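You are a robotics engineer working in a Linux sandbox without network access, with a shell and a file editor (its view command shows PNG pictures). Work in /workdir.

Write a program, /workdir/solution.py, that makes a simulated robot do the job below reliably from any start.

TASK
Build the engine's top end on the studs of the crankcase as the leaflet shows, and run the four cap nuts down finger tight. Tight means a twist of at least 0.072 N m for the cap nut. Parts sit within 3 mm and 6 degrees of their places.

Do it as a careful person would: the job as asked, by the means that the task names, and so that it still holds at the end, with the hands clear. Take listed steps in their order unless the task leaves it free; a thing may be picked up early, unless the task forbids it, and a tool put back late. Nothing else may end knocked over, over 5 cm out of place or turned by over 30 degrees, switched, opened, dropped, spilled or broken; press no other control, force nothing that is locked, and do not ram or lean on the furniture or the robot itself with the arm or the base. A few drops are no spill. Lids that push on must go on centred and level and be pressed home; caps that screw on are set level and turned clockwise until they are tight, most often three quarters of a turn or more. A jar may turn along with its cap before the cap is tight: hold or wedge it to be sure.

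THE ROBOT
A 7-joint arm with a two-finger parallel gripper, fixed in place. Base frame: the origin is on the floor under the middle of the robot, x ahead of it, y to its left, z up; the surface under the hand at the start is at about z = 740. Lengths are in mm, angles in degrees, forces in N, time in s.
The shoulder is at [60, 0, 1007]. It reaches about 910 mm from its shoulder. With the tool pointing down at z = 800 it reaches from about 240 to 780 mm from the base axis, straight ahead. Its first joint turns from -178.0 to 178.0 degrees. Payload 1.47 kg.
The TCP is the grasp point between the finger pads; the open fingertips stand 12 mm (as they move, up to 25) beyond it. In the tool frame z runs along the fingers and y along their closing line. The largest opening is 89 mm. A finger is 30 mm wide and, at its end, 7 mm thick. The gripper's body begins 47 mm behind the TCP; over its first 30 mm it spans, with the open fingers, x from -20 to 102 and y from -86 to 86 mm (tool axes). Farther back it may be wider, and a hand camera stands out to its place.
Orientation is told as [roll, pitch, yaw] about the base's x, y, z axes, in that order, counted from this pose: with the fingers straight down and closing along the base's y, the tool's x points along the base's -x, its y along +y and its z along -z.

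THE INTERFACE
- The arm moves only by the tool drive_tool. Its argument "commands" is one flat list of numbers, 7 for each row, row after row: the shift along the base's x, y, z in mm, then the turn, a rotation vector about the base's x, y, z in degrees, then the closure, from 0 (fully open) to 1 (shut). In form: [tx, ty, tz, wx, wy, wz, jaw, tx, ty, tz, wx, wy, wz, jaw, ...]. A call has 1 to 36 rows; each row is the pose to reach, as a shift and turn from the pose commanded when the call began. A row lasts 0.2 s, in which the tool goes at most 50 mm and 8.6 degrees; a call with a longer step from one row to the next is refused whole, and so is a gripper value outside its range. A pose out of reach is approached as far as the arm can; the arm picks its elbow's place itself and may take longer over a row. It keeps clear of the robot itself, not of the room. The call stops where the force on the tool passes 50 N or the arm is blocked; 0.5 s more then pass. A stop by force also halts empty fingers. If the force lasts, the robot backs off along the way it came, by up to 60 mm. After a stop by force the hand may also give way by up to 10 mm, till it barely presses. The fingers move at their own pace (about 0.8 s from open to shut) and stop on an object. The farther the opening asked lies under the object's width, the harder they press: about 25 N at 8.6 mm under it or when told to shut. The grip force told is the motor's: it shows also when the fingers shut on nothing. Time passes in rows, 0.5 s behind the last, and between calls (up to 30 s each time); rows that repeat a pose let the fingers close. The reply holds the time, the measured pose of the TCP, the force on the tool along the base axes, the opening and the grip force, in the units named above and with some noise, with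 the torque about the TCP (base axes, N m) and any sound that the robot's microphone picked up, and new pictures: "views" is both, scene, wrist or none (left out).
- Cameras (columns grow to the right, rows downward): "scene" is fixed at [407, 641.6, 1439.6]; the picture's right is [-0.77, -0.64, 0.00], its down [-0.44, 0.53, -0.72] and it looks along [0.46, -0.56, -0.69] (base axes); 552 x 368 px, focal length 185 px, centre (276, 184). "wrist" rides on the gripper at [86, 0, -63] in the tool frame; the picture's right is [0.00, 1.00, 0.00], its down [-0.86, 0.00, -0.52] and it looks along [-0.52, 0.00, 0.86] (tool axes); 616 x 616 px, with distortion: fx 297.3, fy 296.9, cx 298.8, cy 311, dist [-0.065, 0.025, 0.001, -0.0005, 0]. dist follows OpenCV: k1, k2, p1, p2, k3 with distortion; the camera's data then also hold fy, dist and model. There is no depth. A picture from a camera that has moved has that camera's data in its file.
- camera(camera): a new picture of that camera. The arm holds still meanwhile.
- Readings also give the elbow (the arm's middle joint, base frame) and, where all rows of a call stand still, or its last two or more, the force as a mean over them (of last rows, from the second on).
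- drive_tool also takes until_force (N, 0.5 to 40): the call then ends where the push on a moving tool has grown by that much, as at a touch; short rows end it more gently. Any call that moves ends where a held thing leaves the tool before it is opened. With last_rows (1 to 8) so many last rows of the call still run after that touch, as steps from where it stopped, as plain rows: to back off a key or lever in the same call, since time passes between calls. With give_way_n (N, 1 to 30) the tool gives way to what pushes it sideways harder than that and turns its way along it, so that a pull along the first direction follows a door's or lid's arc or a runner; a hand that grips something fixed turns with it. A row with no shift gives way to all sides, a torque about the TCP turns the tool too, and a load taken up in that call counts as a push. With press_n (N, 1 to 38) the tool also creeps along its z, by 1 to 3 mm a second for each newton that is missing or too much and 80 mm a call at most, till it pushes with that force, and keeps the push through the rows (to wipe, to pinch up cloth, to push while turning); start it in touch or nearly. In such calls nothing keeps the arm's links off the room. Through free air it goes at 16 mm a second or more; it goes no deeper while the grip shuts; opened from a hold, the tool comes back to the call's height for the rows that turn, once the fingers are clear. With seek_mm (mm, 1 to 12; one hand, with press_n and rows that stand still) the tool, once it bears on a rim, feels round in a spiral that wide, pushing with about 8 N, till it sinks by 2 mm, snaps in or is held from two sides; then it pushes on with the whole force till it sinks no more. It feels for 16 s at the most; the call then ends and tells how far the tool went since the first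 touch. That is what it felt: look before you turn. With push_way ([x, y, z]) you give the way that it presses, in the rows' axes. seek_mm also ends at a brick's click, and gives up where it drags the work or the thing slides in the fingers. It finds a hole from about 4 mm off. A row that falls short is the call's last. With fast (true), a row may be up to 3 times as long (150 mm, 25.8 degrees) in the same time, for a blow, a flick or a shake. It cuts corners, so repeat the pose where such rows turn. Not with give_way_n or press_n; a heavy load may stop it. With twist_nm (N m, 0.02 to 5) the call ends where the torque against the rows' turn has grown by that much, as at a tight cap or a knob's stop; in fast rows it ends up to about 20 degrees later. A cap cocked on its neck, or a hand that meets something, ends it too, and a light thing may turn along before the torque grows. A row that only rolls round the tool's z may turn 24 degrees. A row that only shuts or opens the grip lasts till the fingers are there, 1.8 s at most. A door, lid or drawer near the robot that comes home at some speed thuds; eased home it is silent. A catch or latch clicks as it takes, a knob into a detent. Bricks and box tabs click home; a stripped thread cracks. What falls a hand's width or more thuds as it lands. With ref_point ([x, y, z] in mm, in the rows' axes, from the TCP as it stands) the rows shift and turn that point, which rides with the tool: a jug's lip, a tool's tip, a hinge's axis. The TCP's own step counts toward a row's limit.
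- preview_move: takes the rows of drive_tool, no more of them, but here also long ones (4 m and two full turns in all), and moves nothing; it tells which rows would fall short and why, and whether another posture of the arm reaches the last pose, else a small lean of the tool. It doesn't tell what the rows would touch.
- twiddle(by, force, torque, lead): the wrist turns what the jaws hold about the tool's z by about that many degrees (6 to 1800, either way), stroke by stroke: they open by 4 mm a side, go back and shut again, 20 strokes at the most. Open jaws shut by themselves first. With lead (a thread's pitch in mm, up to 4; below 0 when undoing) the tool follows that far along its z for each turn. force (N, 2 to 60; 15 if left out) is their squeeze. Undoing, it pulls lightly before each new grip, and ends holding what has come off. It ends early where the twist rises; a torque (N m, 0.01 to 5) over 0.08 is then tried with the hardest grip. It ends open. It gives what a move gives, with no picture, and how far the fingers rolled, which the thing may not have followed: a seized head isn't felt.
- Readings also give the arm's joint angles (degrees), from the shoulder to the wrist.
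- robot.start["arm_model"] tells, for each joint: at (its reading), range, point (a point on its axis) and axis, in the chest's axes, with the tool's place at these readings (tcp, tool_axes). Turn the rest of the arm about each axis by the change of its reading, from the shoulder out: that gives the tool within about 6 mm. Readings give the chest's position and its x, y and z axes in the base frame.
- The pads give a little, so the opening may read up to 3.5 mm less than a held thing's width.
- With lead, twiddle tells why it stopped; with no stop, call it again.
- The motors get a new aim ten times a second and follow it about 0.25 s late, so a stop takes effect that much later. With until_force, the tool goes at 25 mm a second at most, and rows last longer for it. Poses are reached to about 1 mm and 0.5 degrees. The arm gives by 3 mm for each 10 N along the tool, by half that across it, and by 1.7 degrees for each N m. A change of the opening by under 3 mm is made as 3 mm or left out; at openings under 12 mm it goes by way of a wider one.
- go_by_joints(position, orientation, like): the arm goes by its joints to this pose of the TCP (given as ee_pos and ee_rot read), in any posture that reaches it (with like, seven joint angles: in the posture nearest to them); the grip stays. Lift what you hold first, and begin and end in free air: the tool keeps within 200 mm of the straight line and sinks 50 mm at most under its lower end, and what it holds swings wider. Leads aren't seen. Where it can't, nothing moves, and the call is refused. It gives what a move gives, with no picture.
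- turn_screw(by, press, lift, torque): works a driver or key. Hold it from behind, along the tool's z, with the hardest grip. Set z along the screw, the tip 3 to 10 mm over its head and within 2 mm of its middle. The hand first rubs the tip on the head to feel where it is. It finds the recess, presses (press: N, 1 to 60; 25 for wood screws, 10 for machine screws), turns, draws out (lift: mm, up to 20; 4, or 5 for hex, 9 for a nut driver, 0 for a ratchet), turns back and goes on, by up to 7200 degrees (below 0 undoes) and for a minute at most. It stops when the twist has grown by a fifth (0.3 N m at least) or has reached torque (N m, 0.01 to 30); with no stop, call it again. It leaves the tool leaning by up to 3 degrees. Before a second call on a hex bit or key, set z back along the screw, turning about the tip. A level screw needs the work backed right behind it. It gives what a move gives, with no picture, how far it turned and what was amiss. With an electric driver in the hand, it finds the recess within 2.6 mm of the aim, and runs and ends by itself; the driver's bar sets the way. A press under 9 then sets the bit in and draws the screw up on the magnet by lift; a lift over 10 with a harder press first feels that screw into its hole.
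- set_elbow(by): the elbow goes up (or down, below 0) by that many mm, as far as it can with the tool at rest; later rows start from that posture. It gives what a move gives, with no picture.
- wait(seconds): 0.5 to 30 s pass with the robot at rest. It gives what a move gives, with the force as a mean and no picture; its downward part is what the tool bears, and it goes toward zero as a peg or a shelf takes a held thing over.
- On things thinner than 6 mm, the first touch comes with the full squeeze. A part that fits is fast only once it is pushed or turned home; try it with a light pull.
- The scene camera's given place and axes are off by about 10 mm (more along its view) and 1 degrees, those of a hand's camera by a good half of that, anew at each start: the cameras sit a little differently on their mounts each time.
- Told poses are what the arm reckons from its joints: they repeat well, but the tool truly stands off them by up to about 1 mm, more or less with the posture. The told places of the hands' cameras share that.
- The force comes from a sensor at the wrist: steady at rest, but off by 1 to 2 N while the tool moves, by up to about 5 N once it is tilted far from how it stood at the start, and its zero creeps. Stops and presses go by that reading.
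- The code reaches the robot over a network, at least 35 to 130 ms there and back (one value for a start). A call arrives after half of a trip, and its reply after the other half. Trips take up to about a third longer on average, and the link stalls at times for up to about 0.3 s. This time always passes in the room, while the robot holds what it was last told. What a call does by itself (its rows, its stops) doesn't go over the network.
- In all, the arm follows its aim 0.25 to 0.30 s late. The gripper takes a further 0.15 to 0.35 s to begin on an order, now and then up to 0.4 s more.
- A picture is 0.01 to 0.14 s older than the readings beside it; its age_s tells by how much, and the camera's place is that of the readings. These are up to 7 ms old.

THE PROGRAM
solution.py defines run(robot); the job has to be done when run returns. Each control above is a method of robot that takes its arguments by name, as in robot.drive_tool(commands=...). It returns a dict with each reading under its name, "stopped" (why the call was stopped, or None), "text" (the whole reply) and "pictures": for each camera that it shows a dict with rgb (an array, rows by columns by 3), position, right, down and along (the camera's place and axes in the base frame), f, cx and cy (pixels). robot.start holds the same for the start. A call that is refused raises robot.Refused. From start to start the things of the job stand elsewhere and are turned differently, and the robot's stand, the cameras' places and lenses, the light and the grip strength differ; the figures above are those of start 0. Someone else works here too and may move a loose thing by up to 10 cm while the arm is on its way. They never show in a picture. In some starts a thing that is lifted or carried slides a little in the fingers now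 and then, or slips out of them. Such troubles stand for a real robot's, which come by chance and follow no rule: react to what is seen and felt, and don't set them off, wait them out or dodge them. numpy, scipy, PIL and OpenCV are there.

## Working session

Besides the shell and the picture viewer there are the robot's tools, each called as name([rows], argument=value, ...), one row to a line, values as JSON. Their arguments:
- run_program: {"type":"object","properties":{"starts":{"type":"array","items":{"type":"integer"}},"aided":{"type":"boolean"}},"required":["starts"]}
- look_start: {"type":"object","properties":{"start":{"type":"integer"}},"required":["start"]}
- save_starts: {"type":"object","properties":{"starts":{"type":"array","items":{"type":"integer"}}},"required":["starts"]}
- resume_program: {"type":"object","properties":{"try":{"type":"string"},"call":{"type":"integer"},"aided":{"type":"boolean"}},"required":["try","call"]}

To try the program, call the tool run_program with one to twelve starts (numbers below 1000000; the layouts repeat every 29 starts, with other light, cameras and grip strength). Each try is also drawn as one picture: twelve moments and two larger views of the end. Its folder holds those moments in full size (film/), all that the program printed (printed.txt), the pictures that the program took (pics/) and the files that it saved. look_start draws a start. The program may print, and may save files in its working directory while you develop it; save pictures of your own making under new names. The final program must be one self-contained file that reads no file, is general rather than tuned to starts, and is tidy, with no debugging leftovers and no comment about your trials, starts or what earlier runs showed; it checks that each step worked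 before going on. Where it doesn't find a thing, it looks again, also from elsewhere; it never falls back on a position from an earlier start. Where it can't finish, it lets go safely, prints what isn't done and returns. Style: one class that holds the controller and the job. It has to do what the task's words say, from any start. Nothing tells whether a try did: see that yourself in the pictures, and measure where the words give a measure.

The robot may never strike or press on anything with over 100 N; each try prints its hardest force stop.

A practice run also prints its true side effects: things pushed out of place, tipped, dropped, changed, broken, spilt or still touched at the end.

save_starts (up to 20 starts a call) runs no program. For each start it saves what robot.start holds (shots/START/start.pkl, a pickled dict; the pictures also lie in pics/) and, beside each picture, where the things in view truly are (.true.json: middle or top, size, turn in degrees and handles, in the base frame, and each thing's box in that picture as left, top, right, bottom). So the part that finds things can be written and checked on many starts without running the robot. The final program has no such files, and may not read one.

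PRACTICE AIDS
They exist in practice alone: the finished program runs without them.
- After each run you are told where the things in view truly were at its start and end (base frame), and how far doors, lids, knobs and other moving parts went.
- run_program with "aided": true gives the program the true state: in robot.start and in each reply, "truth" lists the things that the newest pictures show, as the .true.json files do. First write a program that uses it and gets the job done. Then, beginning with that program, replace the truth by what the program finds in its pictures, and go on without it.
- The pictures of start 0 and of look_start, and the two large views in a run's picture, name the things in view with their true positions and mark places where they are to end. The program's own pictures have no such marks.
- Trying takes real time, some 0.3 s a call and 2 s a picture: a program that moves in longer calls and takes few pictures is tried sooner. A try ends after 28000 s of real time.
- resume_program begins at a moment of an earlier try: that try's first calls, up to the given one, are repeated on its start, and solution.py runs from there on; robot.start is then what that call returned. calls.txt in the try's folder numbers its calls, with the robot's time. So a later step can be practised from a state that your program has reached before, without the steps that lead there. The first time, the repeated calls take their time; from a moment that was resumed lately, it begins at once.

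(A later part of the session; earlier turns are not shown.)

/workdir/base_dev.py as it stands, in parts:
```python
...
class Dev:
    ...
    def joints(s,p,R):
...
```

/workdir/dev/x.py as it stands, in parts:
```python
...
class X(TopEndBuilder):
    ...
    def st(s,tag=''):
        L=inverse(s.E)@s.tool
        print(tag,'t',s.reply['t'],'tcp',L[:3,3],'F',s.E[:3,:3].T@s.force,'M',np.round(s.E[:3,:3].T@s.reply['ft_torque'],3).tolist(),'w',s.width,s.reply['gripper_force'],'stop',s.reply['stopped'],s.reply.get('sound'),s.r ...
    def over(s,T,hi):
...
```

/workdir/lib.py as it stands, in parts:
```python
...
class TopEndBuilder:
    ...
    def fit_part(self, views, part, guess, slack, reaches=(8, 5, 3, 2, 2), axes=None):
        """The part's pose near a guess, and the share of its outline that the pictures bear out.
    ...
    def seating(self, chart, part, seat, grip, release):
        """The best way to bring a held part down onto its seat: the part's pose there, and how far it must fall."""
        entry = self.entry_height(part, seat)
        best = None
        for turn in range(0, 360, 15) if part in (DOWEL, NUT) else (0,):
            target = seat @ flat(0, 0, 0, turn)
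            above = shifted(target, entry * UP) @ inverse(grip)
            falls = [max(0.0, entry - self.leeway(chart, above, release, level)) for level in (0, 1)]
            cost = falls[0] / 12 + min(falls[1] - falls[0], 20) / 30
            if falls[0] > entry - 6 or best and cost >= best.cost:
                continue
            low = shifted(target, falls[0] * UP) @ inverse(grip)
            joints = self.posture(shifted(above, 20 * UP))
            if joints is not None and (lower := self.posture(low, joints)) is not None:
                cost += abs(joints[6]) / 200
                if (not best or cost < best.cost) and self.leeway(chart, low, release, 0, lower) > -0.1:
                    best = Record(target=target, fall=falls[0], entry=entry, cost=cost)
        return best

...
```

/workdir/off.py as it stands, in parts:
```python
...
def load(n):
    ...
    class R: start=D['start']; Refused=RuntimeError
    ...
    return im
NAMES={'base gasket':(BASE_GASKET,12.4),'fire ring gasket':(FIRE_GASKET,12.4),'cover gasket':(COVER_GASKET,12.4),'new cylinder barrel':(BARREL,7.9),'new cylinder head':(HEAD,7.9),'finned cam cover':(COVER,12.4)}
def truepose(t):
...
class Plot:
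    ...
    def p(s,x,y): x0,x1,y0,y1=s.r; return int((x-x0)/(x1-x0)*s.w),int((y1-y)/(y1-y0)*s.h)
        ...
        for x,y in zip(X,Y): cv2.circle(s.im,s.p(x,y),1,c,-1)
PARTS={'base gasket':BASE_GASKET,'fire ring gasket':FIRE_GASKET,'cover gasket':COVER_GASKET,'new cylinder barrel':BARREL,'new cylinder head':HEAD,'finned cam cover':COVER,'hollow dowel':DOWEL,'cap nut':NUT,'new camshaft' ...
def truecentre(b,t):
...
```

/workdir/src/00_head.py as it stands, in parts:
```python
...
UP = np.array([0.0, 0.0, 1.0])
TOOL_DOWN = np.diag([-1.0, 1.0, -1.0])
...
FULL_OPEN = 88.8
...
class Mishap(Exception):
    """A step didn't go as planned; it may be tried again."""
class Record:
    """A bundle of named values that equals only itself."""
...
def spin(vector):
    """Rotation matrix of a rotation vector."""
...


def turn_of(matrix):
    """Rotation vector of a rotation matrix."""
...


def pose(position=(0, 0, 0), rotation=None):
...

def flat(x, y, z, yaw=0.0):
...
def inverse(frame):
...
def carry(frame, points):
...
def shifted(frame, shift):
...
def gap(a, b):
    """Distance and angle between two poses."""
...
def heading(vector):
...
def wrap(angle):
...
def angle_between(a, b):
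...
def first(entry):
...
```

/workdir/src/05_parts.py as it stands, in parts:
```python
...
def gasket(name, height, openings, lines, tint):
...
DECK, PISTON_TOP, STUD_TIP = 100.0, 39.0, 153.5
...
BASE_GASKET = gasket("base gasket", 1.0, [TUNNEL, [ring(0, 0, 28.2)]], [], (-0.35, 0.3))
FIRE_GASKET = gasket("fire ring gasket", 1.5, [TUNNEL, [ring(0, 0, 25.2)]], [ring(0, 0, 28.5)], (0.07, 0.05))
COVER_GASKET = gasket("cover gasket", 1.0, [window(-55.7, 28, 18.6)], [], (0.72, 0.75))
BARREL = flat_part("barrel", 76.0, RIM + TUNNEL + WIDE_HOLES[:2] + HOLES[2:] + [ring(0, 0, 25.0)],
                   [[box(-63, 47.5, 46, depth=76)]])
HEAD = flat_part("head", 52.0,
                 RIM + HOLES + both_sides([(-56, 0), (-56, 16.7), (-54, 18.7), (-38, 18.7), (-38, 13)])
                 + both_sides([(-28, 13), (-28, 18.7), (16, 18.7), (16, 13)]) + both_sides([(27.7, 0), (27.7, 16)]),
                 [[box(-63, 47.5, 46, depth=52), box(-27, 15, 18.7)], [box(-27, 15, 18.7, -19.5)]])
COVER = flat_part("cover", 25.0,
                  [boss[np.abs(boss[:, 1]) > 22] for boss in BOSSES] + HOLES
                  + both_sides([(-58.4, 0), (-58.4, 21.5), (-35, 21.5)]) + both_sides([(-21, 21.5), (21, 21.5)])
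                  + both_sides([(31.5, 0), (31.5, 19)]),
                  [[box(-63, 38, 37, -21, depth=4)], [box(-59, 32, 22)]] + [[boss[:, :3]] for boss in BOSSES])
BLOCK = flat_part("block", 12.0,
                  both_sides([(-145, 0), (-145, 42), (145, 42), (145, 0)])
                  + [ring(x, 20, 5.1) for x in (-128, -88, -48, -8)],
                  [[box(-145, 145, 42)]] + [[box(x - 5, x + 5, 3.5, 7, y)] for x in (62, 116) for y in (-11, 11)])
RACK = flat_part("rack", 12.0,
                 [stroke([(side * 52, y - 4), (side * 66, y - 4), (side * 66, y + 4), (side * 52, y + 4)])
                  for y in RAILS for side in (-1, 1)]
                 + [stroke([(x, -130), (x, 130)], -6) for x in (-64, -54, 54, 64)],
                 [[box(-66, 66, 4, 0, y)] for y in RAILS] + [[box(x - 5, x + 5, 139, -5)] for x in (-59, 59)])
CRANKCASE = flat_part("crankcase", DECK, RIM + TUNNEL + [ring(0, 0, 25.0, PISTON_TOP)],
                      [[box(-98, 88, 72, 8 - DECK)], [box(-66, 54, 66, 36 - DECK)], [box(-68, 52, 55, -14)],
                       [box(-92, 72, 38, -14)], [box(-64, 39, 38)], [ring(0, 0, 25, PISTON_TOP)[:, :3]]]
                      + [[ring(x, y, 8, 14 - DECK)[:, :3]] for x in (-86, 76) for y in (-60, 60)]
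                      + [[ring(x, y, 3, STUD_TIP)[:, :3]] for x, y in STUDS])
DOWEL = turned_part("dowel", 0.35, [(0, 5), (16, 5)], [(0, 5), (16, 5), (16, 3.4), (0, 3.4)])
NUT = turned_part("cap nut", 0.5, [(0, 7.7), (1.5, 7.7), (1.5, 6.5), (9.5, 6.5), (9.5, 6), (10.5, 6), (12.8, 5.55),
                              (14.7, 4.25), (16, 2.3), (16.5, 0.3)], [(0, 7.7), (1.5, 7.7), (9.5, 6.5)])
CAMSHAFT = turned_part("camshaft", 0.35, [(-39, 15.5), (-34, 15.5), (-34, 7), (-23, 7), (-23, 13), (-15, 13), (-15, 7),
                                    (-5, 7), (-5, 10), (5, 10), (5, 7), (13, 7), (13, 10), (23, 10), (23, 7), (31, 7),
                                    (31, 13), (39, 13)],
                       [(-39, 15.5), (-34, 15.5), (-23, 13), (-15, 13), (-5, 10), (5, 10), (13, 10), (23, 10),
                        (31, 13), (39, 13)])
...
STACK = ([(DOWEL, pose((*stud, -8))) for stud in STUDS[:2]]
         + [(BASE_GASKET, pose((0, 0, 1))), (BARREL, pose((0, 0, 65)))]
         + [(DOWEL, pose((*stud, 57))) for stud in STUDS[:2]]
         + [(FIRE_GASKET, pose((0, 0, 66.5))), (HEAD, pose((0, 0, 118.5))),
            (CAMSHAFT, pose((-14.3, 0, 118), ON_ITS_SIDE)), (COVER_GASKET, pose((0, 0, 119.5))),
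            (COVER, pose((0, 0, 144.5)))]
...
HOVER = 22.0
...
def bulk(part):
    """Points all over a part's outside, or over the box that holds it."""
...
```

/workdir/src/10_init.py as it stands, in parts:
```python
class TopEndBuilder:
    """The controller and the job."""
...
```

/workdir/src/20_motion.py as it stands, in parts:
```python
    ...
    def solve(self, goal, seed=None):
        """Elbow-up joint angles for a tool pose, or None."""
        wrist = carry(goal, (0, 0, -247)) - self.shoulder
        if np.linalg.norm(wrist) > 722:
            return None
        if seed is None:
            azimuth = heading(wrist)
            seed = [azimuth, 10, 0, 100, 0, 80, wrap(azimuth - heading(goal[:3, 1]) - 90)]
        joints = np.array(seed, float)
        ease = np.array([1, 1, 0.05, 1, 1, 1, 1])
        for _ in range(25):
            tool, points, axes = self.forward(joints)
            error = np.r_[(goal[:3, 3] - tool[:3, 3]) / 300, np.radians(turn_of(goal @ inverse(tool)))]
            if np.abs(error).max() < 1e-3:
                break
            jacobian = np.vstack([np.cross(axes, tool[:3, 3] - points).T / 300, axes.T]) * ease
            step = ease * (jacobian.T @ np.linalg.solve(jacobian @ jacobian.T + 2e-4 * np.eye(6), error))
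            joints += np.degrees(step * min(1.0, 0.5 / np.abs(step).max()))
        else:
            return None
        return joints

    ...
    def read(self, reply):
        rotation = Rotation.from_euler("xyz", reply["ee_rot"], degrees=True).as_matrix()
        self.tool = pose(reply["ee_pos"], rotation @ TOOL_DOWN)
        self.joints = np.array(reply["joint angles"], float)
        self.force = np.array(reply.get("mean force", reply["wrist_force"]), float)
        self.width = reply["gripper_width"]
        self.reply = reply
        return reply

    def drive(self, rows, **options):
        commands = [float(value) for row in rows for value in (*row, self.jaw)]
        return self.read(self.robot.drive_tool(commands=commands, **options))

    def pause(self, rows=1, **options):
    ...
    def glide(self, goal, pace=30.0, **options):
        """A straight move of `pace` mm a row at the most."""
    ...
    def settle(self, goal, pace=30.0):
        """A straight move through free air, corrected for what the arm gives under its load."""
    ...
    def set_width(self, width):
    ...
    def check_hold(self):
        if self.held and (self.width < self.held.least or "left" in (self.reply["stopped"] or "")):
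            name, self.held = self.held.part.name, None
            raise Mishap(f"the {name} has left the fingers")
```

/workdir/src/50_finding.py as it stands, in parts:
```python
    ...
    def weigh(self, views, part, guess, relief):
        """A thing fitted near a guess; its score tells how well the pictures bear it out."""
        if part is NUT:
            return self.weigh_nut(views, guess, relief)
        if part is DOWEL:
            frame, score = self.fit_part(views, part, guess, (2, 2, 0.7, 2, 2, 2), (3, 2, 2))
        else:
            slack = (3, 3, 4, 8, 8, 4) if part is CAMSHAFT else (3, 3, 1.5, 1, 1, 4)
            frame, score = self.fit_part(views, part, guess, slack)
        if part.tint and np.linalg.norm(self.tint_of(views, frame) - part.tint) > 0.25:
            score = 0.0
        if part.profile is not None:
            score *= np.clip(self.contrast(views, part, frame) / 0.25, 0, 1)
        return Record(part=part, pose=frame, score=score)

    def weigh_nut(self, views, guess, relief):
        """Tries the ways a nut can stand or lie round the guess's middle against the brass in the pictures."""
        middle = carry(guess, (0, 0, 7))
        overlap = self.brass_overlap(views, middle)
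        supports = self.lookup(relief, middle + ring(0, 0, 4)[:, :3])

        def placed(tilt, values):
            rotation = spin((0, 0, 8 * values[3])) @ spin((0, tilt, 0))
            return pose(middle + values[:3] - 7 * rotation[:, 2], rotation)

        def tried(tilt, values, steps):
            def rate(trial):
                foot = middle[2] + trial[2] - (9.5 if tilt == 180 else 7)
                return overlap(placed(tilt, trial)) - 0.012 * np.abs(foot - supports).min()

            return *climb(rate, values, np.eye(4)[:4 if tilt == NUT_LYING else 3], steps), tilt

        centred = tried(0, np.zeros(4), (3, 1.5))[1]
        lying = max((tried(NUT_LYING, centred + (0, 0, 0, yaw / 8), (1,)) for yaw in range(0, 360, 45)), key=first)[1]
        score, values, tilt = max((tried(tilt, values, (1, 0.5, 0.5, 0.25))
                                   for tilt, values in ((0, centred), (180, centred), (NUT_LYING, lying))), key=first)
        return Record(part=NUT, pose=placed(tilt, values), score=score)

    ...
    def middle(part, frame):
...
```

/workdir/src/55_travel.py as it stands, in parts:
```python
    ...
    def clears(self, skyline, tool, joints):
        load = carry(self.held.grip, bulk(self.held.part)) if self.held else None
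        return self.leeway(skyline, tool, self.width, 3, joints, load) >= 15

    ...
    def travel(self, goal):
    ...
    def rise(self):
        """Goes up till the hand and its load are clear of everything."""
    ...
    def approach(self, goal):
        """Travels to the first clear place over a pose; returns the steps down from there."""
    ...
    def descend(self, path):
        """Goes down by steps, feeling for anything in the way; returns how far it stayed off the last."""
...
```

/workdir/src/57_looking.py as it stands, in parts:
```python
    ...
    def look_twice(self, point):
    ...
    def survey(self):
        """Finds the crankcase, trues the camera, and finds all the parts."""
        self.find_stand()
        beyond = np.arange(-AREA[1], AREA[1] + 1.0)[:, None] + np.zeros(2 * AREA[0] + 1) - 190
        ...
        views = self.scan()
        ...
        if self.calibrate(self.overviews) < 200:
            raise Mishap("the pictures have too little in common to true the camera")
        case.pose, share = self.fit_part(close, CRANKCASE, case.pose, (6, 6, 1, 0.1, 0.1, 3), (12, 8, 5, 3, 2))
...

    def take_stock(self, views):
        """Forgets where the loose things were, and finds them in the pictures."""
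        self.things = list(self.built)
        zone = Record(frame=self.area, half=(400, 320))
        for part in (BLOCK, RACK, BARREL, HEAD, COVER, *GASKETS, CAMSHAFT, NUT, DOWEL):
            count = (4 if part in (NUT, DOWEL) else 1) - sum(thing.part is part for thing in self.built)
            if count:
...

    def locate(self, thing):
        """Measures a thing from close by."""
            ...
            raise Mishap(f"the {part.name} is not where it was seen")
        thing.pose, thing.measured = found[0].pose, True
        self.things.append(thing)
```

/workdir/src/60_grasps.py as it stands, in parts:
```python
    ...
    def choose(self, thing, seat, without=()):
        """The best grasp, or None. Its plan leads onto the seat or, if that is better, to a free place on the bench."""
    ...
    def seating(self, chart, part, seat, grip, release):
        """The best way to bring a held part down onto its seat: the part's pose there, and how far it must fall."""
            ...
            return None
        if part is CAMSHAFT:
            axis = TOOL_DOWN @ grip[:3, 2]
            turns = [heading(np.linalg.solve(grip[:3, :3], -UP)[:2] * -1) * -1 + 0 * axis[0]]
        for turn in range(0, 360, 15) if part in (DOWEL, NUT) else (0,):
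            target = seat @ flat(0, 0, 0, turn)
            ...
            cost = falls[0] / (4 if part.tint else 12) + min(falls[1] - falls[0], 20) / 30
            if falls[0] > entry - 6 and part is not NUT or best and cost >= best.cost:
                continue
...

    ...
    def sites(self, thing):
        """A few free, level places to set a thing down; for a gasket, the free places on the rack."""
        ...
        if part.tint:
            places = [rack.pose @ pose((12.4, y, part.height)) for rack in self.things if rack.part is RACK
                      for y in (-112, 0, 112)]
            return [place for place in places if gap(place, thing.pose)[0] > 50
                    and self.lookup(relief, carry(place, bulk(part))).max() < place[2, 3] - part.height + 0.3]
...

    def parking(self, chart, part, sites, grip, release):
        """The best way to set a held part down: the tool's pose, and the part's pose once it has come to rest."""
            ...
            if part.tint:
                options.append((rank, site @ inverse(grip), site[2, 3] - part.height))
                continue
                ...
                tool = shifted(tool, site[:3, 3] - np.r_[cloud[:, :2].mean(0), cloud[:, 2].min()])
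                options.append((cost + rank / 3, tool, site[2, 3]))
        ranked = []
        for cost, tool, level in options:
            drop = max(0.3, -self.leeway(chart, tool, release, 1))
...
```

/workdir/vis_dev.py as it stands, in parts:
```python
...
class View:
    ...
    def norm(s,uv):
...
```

```bash
cd /workdir; python3 - <<'EOF'
s=open('src/60_grasps.py').read()
a=s.index("        if part is CAMSHAFT:\n            axis = TOOL_DOWN"); b=s.index("        for turn in range(0, 360, 15) if part in")
s=s[:a]+s[b:]
s=s.replace("if falls[0] > entry - 6 and part is not NUT or best","if falls[0] > entry - 6 or best")
s=s.replace('''            places = [rack.pose @ pose((12.4, y, part.height)) for rack in self.things if rack.part is RACK
                      for y in (-112, 0, 112)]
''','''            places = [rack.pose @ flat(0, y, part.height, yaw) @ pose((12.4, 0, 0))
                      for rack in self.things if rack.part is RACK for y in (-112, 0, 112) for yaw in (0, 180)]
''')
s=s.replace("options.append((rank, site @ inverse(grip), site[2, 3] - part.height))","options.append((np.linalg.norm(site[:3, 3] - self.shoulder) / 200 - 2, site @ inverse(grip)))")
s=s.replace("options.append((cost + rank / 3, tool, site[2, 3]))","options.append((cost + rank / 3, tool))").replace("for cost, tool, level in options:","for cost, tool in options:")
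open('src/60_grasps.py','w').write(s)
s=open('src/50_finding.py').read()
s=s.replace("return Record(part=part, pose=frame, score=score)","return Record(part=part, pose=frame, score=score, relaid=0)").replace("pose=placed(tilt, values), score=score)","pose=placed(tilt, values), score=score, relaid=0)")
open('src/50_finding.py','w').write(s)
s=open('src/57_looking.py').read()
s=s.replace("        thing.pose, thing.measured = found[0].pose, True\n","        thing.pose = found[0].pose\n")
s=s.replace("        self.things = list(self.built)\n","        self.things = [thing for thing in self.things if self.on_engine(thing)]\n").replace("sum(thing.part is part for thing in self.built)","sum(thing.part is part for thing in self.things)")
s=s.replace('''    def locate(self, thing):''','''    def on_engine(self, thing):
        return thing.pose[2, 3] > self.bench + DECK - 15

    def locate(self, thing):''')
open('src/57_looking.py','w').write(s)
s=open('src/20_motion.py').read()
s=s.replace("name, self.held = self.held.part.name, None","name, self.held = self.held.thing.part.name, None")
open('src/20_motion.py','w').write(s)
s=open('src/55_travel.py').read()
s=s.replace("bulk(self.held.part)","bulk(self.held.thing.part)")
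open('src/55_travel.py','w').write(s)
EOF
cat > src/70_handling.py <<'EOF'

    # ------------------------------------------------------------------ handling

    def take(self, thing, grasp):
        name = thing.part.name
        self.set_width(grasp.opening)
        path = self.approach(grasp.tool)
        self.confirm(thing)
        self.failed.append(grasp.tool)
        if self.descend(path) > 2.5:
            raise Mishap(f"something is in the fingers' way to the {name}")
        self.set_width(grasp.squeeze)
        least = max(grasp.hold - 5, grasp.squeeze + 1.2)
        if not least < self.width < grasp.hold + 7:
            self.set_width(grasp.opening)
            raise Mishap(f"the fingers did not get the {name}")
        self.things.remove(thing)
        self.held = Record(thing=thing, grip=grasp.grip, least=least, release=min(grasp.hold + 9, grasp.opening))
        if not self.rise():
            self.let_go(self.tool @ grasp.grip)
            raise Mishap(f"the {name} does not come free")
        self.failed.pop()

    def confirm(self, thing):
        self.snap()

    def let_go(self, frame):
        """Opens the fingers and leaves the thing, which is taken to be at that pose."""
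        held, self.held = self.held, None
        self.set_width(held.release)
        held.thing.pose = frame
        self.things.append(held.thing)
        self.rise()
        return held.thing

    def inspect(self):
        """Measures how the held thing sits in the fingers."""
        view, held = self.snap(), self.held
        part = held.thing.part
        if part in (DOWEL, NUT) or part.tint:
            return
        starts = [(0, 0, 0), (5, 0, 0), (-5, 0, 0), (0, 0, 5)]
        share, frame = max((self.fit_part([view], part, self.tool @ shifted(held.grip, start), (3, 1, 3, 3, 5, 4),
                                          (10, 6, 4, 2, 2), self.tool)[::-1] for start in starts), key=first)
        if share > 0.5:
            held.grip = inverse(self.tool) @ frame

    def put_down(self):
        """Sets the held thing down at a free place."""
        held = self.held
        thing = held.thing
        plan = self.parking(self.chart(), thing.part, self.sites(thing), held.grip, held.release)
        if plan is None:
            raise Mishap(f"there is no place to set the {thing.part.name} down")
        off = self.descend(self.approach(plan.tool))
        if off > 10:
            raise Mishap(f"the place for the {thing.part.name} is not free")
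        thing.relaid += 1
        self.let_go(plan.rest)

    def put_on(self, seat):
        """Brings the held part down the studs; False if it sits in the fingers so that this can't be done."""
        held = self.held
        part, chart = held.thing.part, self.chart()
        for measured in (False, True):
            plan = self.seating(chart, part, seat, held.grip, held.release)
            if plan is None:
                return False
            goal = plan.target @ inverse(held.grip)
            self.travel(shifted(goal, (plan.entry + HOVER) * UP))
            if not measured:
                self.inspect()
        self.settle(shifted(goal, (plan.entry + 4) * UP), 10)
        if part is NUT:
            self.start_nut(shifted(goal, plan.entry * UP))
        else:
            self.lower(goal[2, 3] + plan.fall)
            if self.tool[2, 3] > goal[2, 3] + max(plan.fall + 10, plan.entry - 20):
                raise Mishap(f"the {part.name} does not go onto the studs")
            self.let_go(seat)
        return True

    def lower(self, height):
        """Takes the tool down to a height; where the held part bears on a rim, feels for the way in."""
        for _ in range(3):
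            if self.glide(shifted(self.aim, (height - self.aim[2, 3]) * UP), 5, until_force=5):
                break
            if self.tool[2, 3] > height + 2:
                self.feel()
            if self.tool[2, 3] < height + 2:
                break

    def feel(self):
        self.pause(3, press_n=9, seek_mm=3, push_way=[0, 0, -1])
        self.aim = self.tool
        self.check_hold()

    def start_nut(self, entry):
        """Sets the held nut on its stud's tip, and runs it down."""
        self.glide(shifted(entry, -3.5 * UP), 1, until_force=4)
        if self.tool[2, 3] > entry[2, 3] - 1.2:
            self.feel()
        if self.tool[2, 3] > entry[2, 3] - 1.2:
            raise Mishap("the cap nut does not find its stud")
        thing, grip, axis, self.held = self.held.thing, self.held.grip, self.aim, None
        for _ in range(8):
            self.read(self.robot.twiddle(by=720, force=15, torque=0.12, lead=1.0))
            self.aim, self.jaw = self.tool, 1 - self.width / FULL_OPEN
            if self.reply["stopped"]:
                break
            self.settle(shifted(axis, (self.tool[2, 3] - axis[2, 3]) * UP), 5)
        thing.pose = self.tool @ grip
        self.things.append(thing)
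        self.rise()

    def sits(self, thing, seat):
        """Whether the pictures show a thing on its seat."""
        views = self.look_twice(np.r_[seat[:2, 3], carry(seat, bulk(thing.part))[:, 2].max()])
        thing.pose = seat
        return True
EOF
cat > src/80_job.py <<'EOF'

    # ------------------------------------------------------------------ the job

    def loose(self):
        return [thing for thing in self.things if thing not in self.built and thing.part not in (BLOCK, RACK)]

    def select(self, part, seat):
        """The thing of a kind that is easiest to bring to a seat; first of all one that is on the engine."""
        things = [thing for thing in self.loose() if thing.part is part]
        if not things:
            raise Mishap(f"no {part.name} is in sight")

        def trouble(thing):
            grasp = self.choose(thing, seat)
            return not self.on_engine(thing), grasp.cost - 3 * thing.relaid if grasp else np.inf

        return min(things, key=trouble) if len(things) > 1 else things[0]

    def riders(self, thing):
        """The loose things that lie on a gasket."""
        def rides(other):
            cloud = carry(inverse(thing.pose) @ other.pose, bulk(other.part))
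            over = (np.abs(cloud[:, 0] + 12.4) < 53) & (np.abs(cloud[:, 1]) < 39)
            return other.part.profile is not None and over.any() and cloud[:, 2].mean() > -1

        return [other for other in self.loose() if thing.part.tint and rides(other)]

    def hindrance(self, thing, seat):
        """The loose thing that keeps the hand from another."""
        near = sorted((other for other in self.loose() if other is not thing and gap(thing.pose, other.pose)[0] < 200),
                      key=lambda other: gap(thing.pose, other.pose)[0])
        for count, other in enumerate(near, 1):
            if self.choose(thing, seat, near[:count]):
                return other
        raise Mishap(f"the {thing.part.name} can't be got at")

    def advance(self, part, seat):
        """Moves one thing: a part onto its seat, or what must be moved first. True once the part sits."""
        thing = self.select(part, seat)
        if not self.on_engine(thing):
            self.locate(thing)
        riders = self.riders(thing)
        grasp = None if riders else self.choose(thing, seat)
        if grasp is None:
            thing = riders[0] if riders else self.hindrance(thing, seat)
            self.locate(thing)
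            if (grasp := self.choose(thing, None)) is None:
                raise Mishap(f"the {thing.part.name} is in the way and can't be got at")
        self.take(thing, grasp)
        if not (grasp.seats and self.put_on(seat)):
            self.put_down()
            return False
        if not self.sits(thing, seat):
            return False
        self.built.append(thing)
        return True

    def recover(self):
        """Gets the hand free and empty, and looks everything over again."""
        self.rise()
        if self.held:
            self.put_down()
        self.take_stock(self.scan())

    def install(self, part, seat):
        upset = None
        for _ in range(14):
            try:
                if upset:
                    self.recover()
                upset = None
                if self.advance(part, seat):
                    return
            except Mishap as mishap:
                upset = mishap
                print(f"{mishap}; trying again")
        raise Mishap(str(upset or f"the {part.name} does not come to sit"))

    def work(self):
        try:
            self.survey()
            for part, seat in STACK:
                self.install(part, self.engine @ seat)
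            print("The top end is built and its four cap nuts are tight.")
        except Mishap as mishap:
            left = ", ".join(part.name for part, _ in STACK[max(len(self.built) - 1, 0):])
            print(f"Stopped: {mishap}. Not fitted: {left}.")


def run(robot):
    TopEndBuilder(robot).work()
EOF
cat > dev/log.py <<'EOF'


import pickle, time, traceback, json, os, sys
LOG=open("log.txt","w")
_print=print
np.set_printoptions(precision=1,suppress=True,linewidth=200)
def print(*a): _print(*a,file=LOG,flush=True)
class Spy:
    def __init__(s,robot): s.r=robot; s.start=robot.start; s.Refused=robot.Refused; s.n=0; s.calls=open('moves.txt','w')
    def __getattr__(s,name):
        f=getattr(s.r,name)
        def g(**k):
            s.n+=1; r=f(**k); o={a:b for a,b in k.items() if a!='commands'}
            _print(s.n,name,len(k.get('commands',[]))//7,o,'t',r.get('t'),r.get('ee_pos'),r.get('ee_rot'),'F',r.get('mean force',r.get('wrist_force')),'w',r.get('gripper_width'),r.get('gripper_force'),'q',r.get('joint angles'),file=s.calls,flush=True)
            snd=[(a,b) for a,b in r.items() if 'sound' in a and b]
            if r.get('stopped') or snd or 'seek_mm' in k or name=='twiddle':
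                extra={a:b for a,b in r.items() if a not in ('t','ee_pos','ee_rot','wrist_force','ft_torque','gripper_width','gripper_force','joint angles','elbow','text','pictures','truth','stopped','mean force') and not a.startswith('chest')}
                print('      #%d %s z%.1f F%s w%.1f'%(s.n,name[:5],r['ee_pos'][2],r['wrist_force'],r['gripper_width']),str(r.get('stopped'))[:150],extra or '')
                _print(r['text'],file=s.calls,flush=True)
            return r
        return g
TRUE={BASE_GASKET:('base gasket',12.4),FIRE_GASKET:('fire ring gasket',12.4),COVER_GASKET:('cover gasket',12.4),BARREL:('new cylinder barrel',7.9),HEAD:('new cylinder head',7.9),COVER:('finned cam cover',12.4),DOWEL:('hollow dowel',0),NUT:('cap nut',0),CAMSHAFT:('new camshaft',0),BLOCK:('dowel block',0),RACK:('gasket rest',0)}
class Dev(TopEndBuilder):
    tag=''
    def __init__(s,robot):
        s.meta=[]; s.truth=[]
        super().__init__(Spy(robot))
    def say(s,*a): print('%4.0f'%s.reply['t'],*a)
    def snap(s):
        v=super().snap(); s.truth=s.reply.get('truth') or []; v.n=s.robot.n
        s.meta.append(dict(n=s.robot.n,tag=s.tag,told=v.told,tool=v.tool,width=v.width,lens=v.lens,dist=v.dist,truth=s.truth,joints=s.joints,
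             held=s.held and (s.held.thing.part.name,s.held.grip),things=[(t.part.name,t.pose,t in s.built) for t in s.things],info=getattr(s,'info',None)))
        s.dump(); return v
    def dump(s):
        pickle.dump(dict(meta=s.meta,mount=s.mount,told_axes=s.told_axes,area=s.area,engine=s.engine,start={k:v for k,v in s.robot.start.items() if k!='pictures'}),open('meta.pk','wb'))
    def err(s,part,F):
        if part not in TRUE: return ''
        name,off=TRUE[part]; c=s.middle(part,F) if part.profile is not None else carry(F,(-off,0,-part.height/2))
        T=[t for t in s.truth if t['name']==name]
        if not T: return ''
        t=min(T,key=lambda t:np.linalg.norm(c-t['centre']))
        return 'true-est %s tilt %s/%.0f'%(s.engine[:3,:3].T@(t['centre']-c),t.get('tilt'),angle_between(F[:3,2],UP))+(' yaw %.1f'%wrap(t['yaw']-heading(F[:3,0] if part.profile is None else F[:3,2])) if part not in(DOWEL,NUT) else '')
    def where(s,t): return '%s %s r%.0f'%(t.part.name,np.round(carry(inverse(s.area),t.pose[:3,3])).astype(int).tolist(),np.linalg.norm((t.pose[:3,3]-s.shoulder)[:2]))
    def survey(s):
        s.tag='survey'; super().survey(); s.say('engine',s.engine[:3,3],round(heading(s.engine[:3,0]),2))
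    def calibrate(s,V):
        n=super().calibrate(V); s.say('cal',n); return n
    def take_stock(s,V):
        super().take_stock(V); s.say('stock',' '.join('%s%.2f'%(t.part.name[0]+t.part.name[-1],t.score) for t in s.things if t not in s.built))
        pickle.dump((s.ground,s.bench_top),open('ground.pk','wb'))
    def scan(s):
        s.tag='scan'; return super().scan()
    def locate(s,t):
        s.tag='locate'; s.info=(t.part.name,t.pose); old=t.pose; super().locate(t); s.say('  locate',s.where(t),'moved %.1f'%gap(old,t.pose)[0],s.err(t.part,t.pose))
    def take(s,t,g):
        s.tag='confirm'; s.info=(t.part.name,t.pose)
        s.say('  take',t.part.name,'lean %.0f roll %.0f open %.0f cost %.1f'%(-np.degrees(np.arcsin(g.tool[2,0])),np.degrees(np.arcsin(g.tool[2,1])),g.opening,g.cost),'seat' if g.seats else 'PARK')
        super().take(t,g); s.say('  held w%.1f'%s.width,'q',s.joints.round())
    def inspect(s):
        s.tag='inspect'; g=s.held.grip; p=s.held.thing.part; super().inspect(); h=s.held.grip
        s.say('  inspect',h[:3,3]-g[:3,3],turn_of(h@inverse(g)),s.err(p,s.tool@h),'q',s.joints.round())
    def lower(s,h):
        super().lower(h); s.say('  lowered to %+.1f'%(s.tool[2,3]-h),s.force)
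    def put_down(s):
        t=s.held.thing; super().put_down(); s.say('  parked',s.where(t))
    def sits(s,t,seat):
        s.tag='sits'; s.info=(t.part.name,seat); r=super().sits(t,seat); s.say('  sits',r,s.err(t.part,seat)); return r
    def install(s,p,seat):
        s.say('==',p.name,'#%d'%s.robot.n); super().install(p,seat)
def run(robot):
    t0=time.time()
    try: Dev(robot).work()
    except Exception: print(traceback.format_exc())
    print('real',round(time.time()-t0),'cpu',round(time.process_time()))
EOF
./mk.sh log.py
cat > /tmp/feas.py <<'EOF'
import sys; sys.path.insert(0,'/workdir'); sys.path.insert(0,'/tmp')
from off import *
np.set_printoptions(precision=1,suppress=True,linewidth=200)
P={p.name:p for p in list(PARTS.values())+[CRANKCASE]}
def full(n):
    b=load(n); b.area=b.E
    T,b.ground,b.bench_top=pickle.load(open('/tmp/full%d.pk'%n,'rb'))
    b.things=[Record(part=P[k],pose=p,relaid=0) for k,p in T]; b.engine=b.things[0].pose; b.built=b.things[:1]
    for t in b.things:
        if t.part is CAMSHAFT: t.pose[2,3]+=1.5
    return b
STEPS=STACK
if __name__=='__main__':
  for n in map(int,sys.argv[1:]):
    b=full(n); out='%2d r%3.0f|'%(n,np.linalg.norm((b.engine[:3,3]-b.shoulder)[:2])); t0=time.time()
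    for part,seat in STEPS:
        seat=b.engine@seat
        for k in range(5):
            t=t1=b.select(part,seat); R=b.riders(t); g=None if R else b.choose(t,seat)
            try:
                if g is None:
                    t=R[0] if R else b.hindrance(t,seat); g=b.choose(t,None); out+=' R' if R else ' H'
                    if g is None: raise Mishap('stuck')
            except Mishap as m:
                out+=' [%s r%.0f %s]'%(t.part.name,np.linalg.norm((t.pose[:3,3]-b.shoulder)[:2]),m); break
            lean,roll=np.degrees(np.arcsin(g.tool[2,:2]))
            out+=' %s%.0f%s/%.1f'%(t.part.name[0]+t.part.name[-1],-lean+0,'r%.0f'%roll if abs(roll)>4 else '',g.cost)
            if g.seats: break
            pl=b.parking(b.chart([t]),t.part,b.sites(t),g.grip,g.hold+9); t.relaid+=1; F=pl.rest
            if t.part in(NUT,DOWEL):
                tl=angle_between(F[:3,2],UP); out+='P%.0f'%tl; z=carry(F,bulk(t.part))[:,2].min()
                F=pose(np.r_[F[:2,3],z]) if tl<40 else pose(np.r_[F[:2,3],z+7.6],spin(UP*heading(F[:3,2]))@spin((0,98,0)))
            else: out+='P'
            t.pose=F
        t1.pose=seat; b.built.append(t1)
    print(out,'%.0fs'%(time.time()-t0),flush=True)
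EOF
timeout 550 python3 /tmp/feas.py 1
```

```text
 1 r493| dl36/5.3 dl-40/5.4 bt35/2.6 bl0/3.5 dl0/2.5 [dowel r404 the dowel can't be got at] ft-45/2.8 hd0/0.4 ct3/1.0 ct-0/1.0 cr10/1.8 ct12/7.6P0 ct0/0.0 ct30/16.6P98 ct15/17.4P20 ct0/0.0 [cap nut r470 the cap nut can't be got at] [cap nut r561 the cap nut can't be got at] 31s
```

run_program(starts=[0,3], aided=true)

```text
start 0: the program ran to its end; ended at 2140 s after 836 calls; force stops 0; side effects: none; picture: runs/028_start0/film.png
truly, at the start (base frame, mm): new cylinder barrel middle [326.0, -33.0, 778.0], turned -77.0 degrees; new cylinder head middle [500.0, -31.0, 766.0], turned -102.0 degrees; finned cam cover middle [627.0, -59.0, 752.0], turned -102.0 degrees; base gasket middle [302.0, 451.0, 753.0], turned -91.0 degrees; fire ring gasket middle [414.0, 450.0, 753.0], turned -91.0 degrees; cover gasket middle [526.0, 448.0, 753.0], turned -91.0 degrees; hollow dowel middle [635.0, 160.0, 748.0], turned -62.0 degrees; hollow dowel middle [591.0, 335.0, 748.0], turned -40.0 degrees; hollow dowel middle [613.0, 268.0, 748.0], turned 28.0 degrees; hollow dowel middle [267.0, 281.0, 748.0], turned 21.0 degrees; new camshaft middle [493.0, 78.0, 755.0], turned -14.0 degrees; cap nut middle [609.0, 471.0, 748.0], turned 132.0 degrees; cap nut middle [591.0, 211.0, 748.0], turned 117.0 degrees; cap nut middle [586.0, 77.0, 748.0], turned 155.0 degrees; spark plug box middle [365.0, -225.0, 750.0], turned -6.0 degrees; piston ring box middle [480.0, -225.0, 748.0], turned -86.0 degrees
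truly, at the end (base frame, mm): new cylinder barrel middle [480.0, 209.0, 867.0], turned -90.0 degrees; new cylinder head middle [481.0, 209.0, 933.0], turned -90.0 degrees; finned cam cover middle [480.0, 212.0, 972.0], turned -89.0 degrees; cap nut middle [453.0, 228.0, 993.0], turned 47.0 degrees; cap nut middle [507.0, 228.0, 993.0], turned 71.0 degrees; cap nut middle [453.0, 172.0, 993.0], turned -16.0 degrees; cap nut middle [507.0, 172.0, 993.0], turned 161.0 degrees; dowel block middle [330.0, 207.0, 749.0], turned -90.0 degrees
truly, parts that move: brown mailer left inner wall turns from 90 (shut) to 0 (open) degrees: 0 at the start, 0 to 0 on the way, 0 at the end; brown mailer left wall top turns from 90 (shut) to 0 (open) degrees: 0 at the start, 0 to 0 on the way, 0 at the end; brown mailer left front ear turns from 90 (shut) to 0 (open) degrees: -0 at the start, -0 to -0 on the way, -0 at the end; brown mailer left outer wall turns from 90 (shut) to 0 (open) degrees: -0 at the start, -0 to -0 on the way, -0 at the end; brown mailer left back ear turns from 90 (shut) to 0 (open) degrees: 0 at the start, 0 to 0 on the way, 0 at the end; brown mailer left lid wing turns from 90 (shut) to 0 (open) degrees: 0 at the start, 0 to 0 on the way, 0 at the end

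start 3: the program ran to its end; ended at 2129 s after 874 calls; force stops 0; side effects: none; picture: runs/028_start3/film.png
truly, at the start (base frame, mm): new cylinder barrel middle [399.0, -169.0, 778.0], turned 101.0 degrees; new cylinder head middle [519.0, -29.0, 766.0], turned -82.0 degrees; finned cam cover middle [647.0, -49.0, 752.0], turned -102.0 degrees; base gasket middle [405.0, 401.0, 753.0], turned -91.0 degrees; fire ring gasket middle [517.0, 398.0, 753.0], turned -91.0 degrees; cover gasket middle [629.0, 395.0, 753.0], turned -91.0 degrees; hollow dowel middle [630.0, 210.0, 748.0], turned 135.0 degrees; hollow dowel middle [334.0, -66.0, 748.0], turned -60.0 degrees; new camshaft middle [568.0, -169.0, 755.0], turned 41.0 degrees; cap nut middle [537.0, 344.0, 761.0], turned -6.0 degrees; cap nut middle [525.0, 412.0, 762.0], turned 142.0 degrees; cap nut middle [378.0, 429.0, 762.0], turned -91.0 degrees; cap nut middle [534.0, 297.0, 748.0], turned 131.0 degrees; dowel block middle [380.0, 157.0, 749.0], turned -90.0 degrees
truly, at the end (base frame, mm): new cylinder barrel middle [530.0, 158.0, 867.0], turned -90.0 degrees; new cylinder head middle [530.0, 158.0, 933.0], turned -91.0 degrees; finned cam cover middle [531.0, 163.0, 972.0], turned -90.0 degrees; cover gasket middle [530.0, 162.0, 959.0], turned -93.0 degrees; cap nut middle [503.0, 122.0, 993.0], turned 147.0 degrees; cap nut middle [503.0, 178.0, 993.0], turned -23.0 degrees; cap nut middle [557.0, 122.0, 993.0], turned 92.0 degrees; cap nut middle [557.0, 178.0, 993.0], turned 49.0 degrees; dowel block middle [380.0, 157.0, 749.0], turned -90.0 degrees; gasket rest middle [517.0, 397.0, 746.0], turned -91.0 degrees
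truly, parts that move: brown mailer left inner wall turns from 90 (shut) to 0 (open) degrees: 0 at the start, 0 to 0 on the way, 0 at the end; brown mailer left wall top turns from 90 (shut) to 0 (open) degrees: 0 at the start, 0 to 0 on the way, 0 at the end; brown mailer left front ear turns from 90 (shut) to 0 (open) degrees: -0 at the start, -0 to -0 on the way, -0 at the end; brown mailer left outer wall turns from 90 (shut) to 0 (open) degrees: -0 at the start, -0 to -0 on the way, -0 at the end; brown mailer left back ear turns from 90 (shut) to 0 (open) degrees: 0 at the start, 0 to 0 on the way, 0 at the end; brown mailer left lid wing turns from 90 (shut) to 0 (open) degrees: 0 at the start, 0 to 0 on the way, 0 at the end
```

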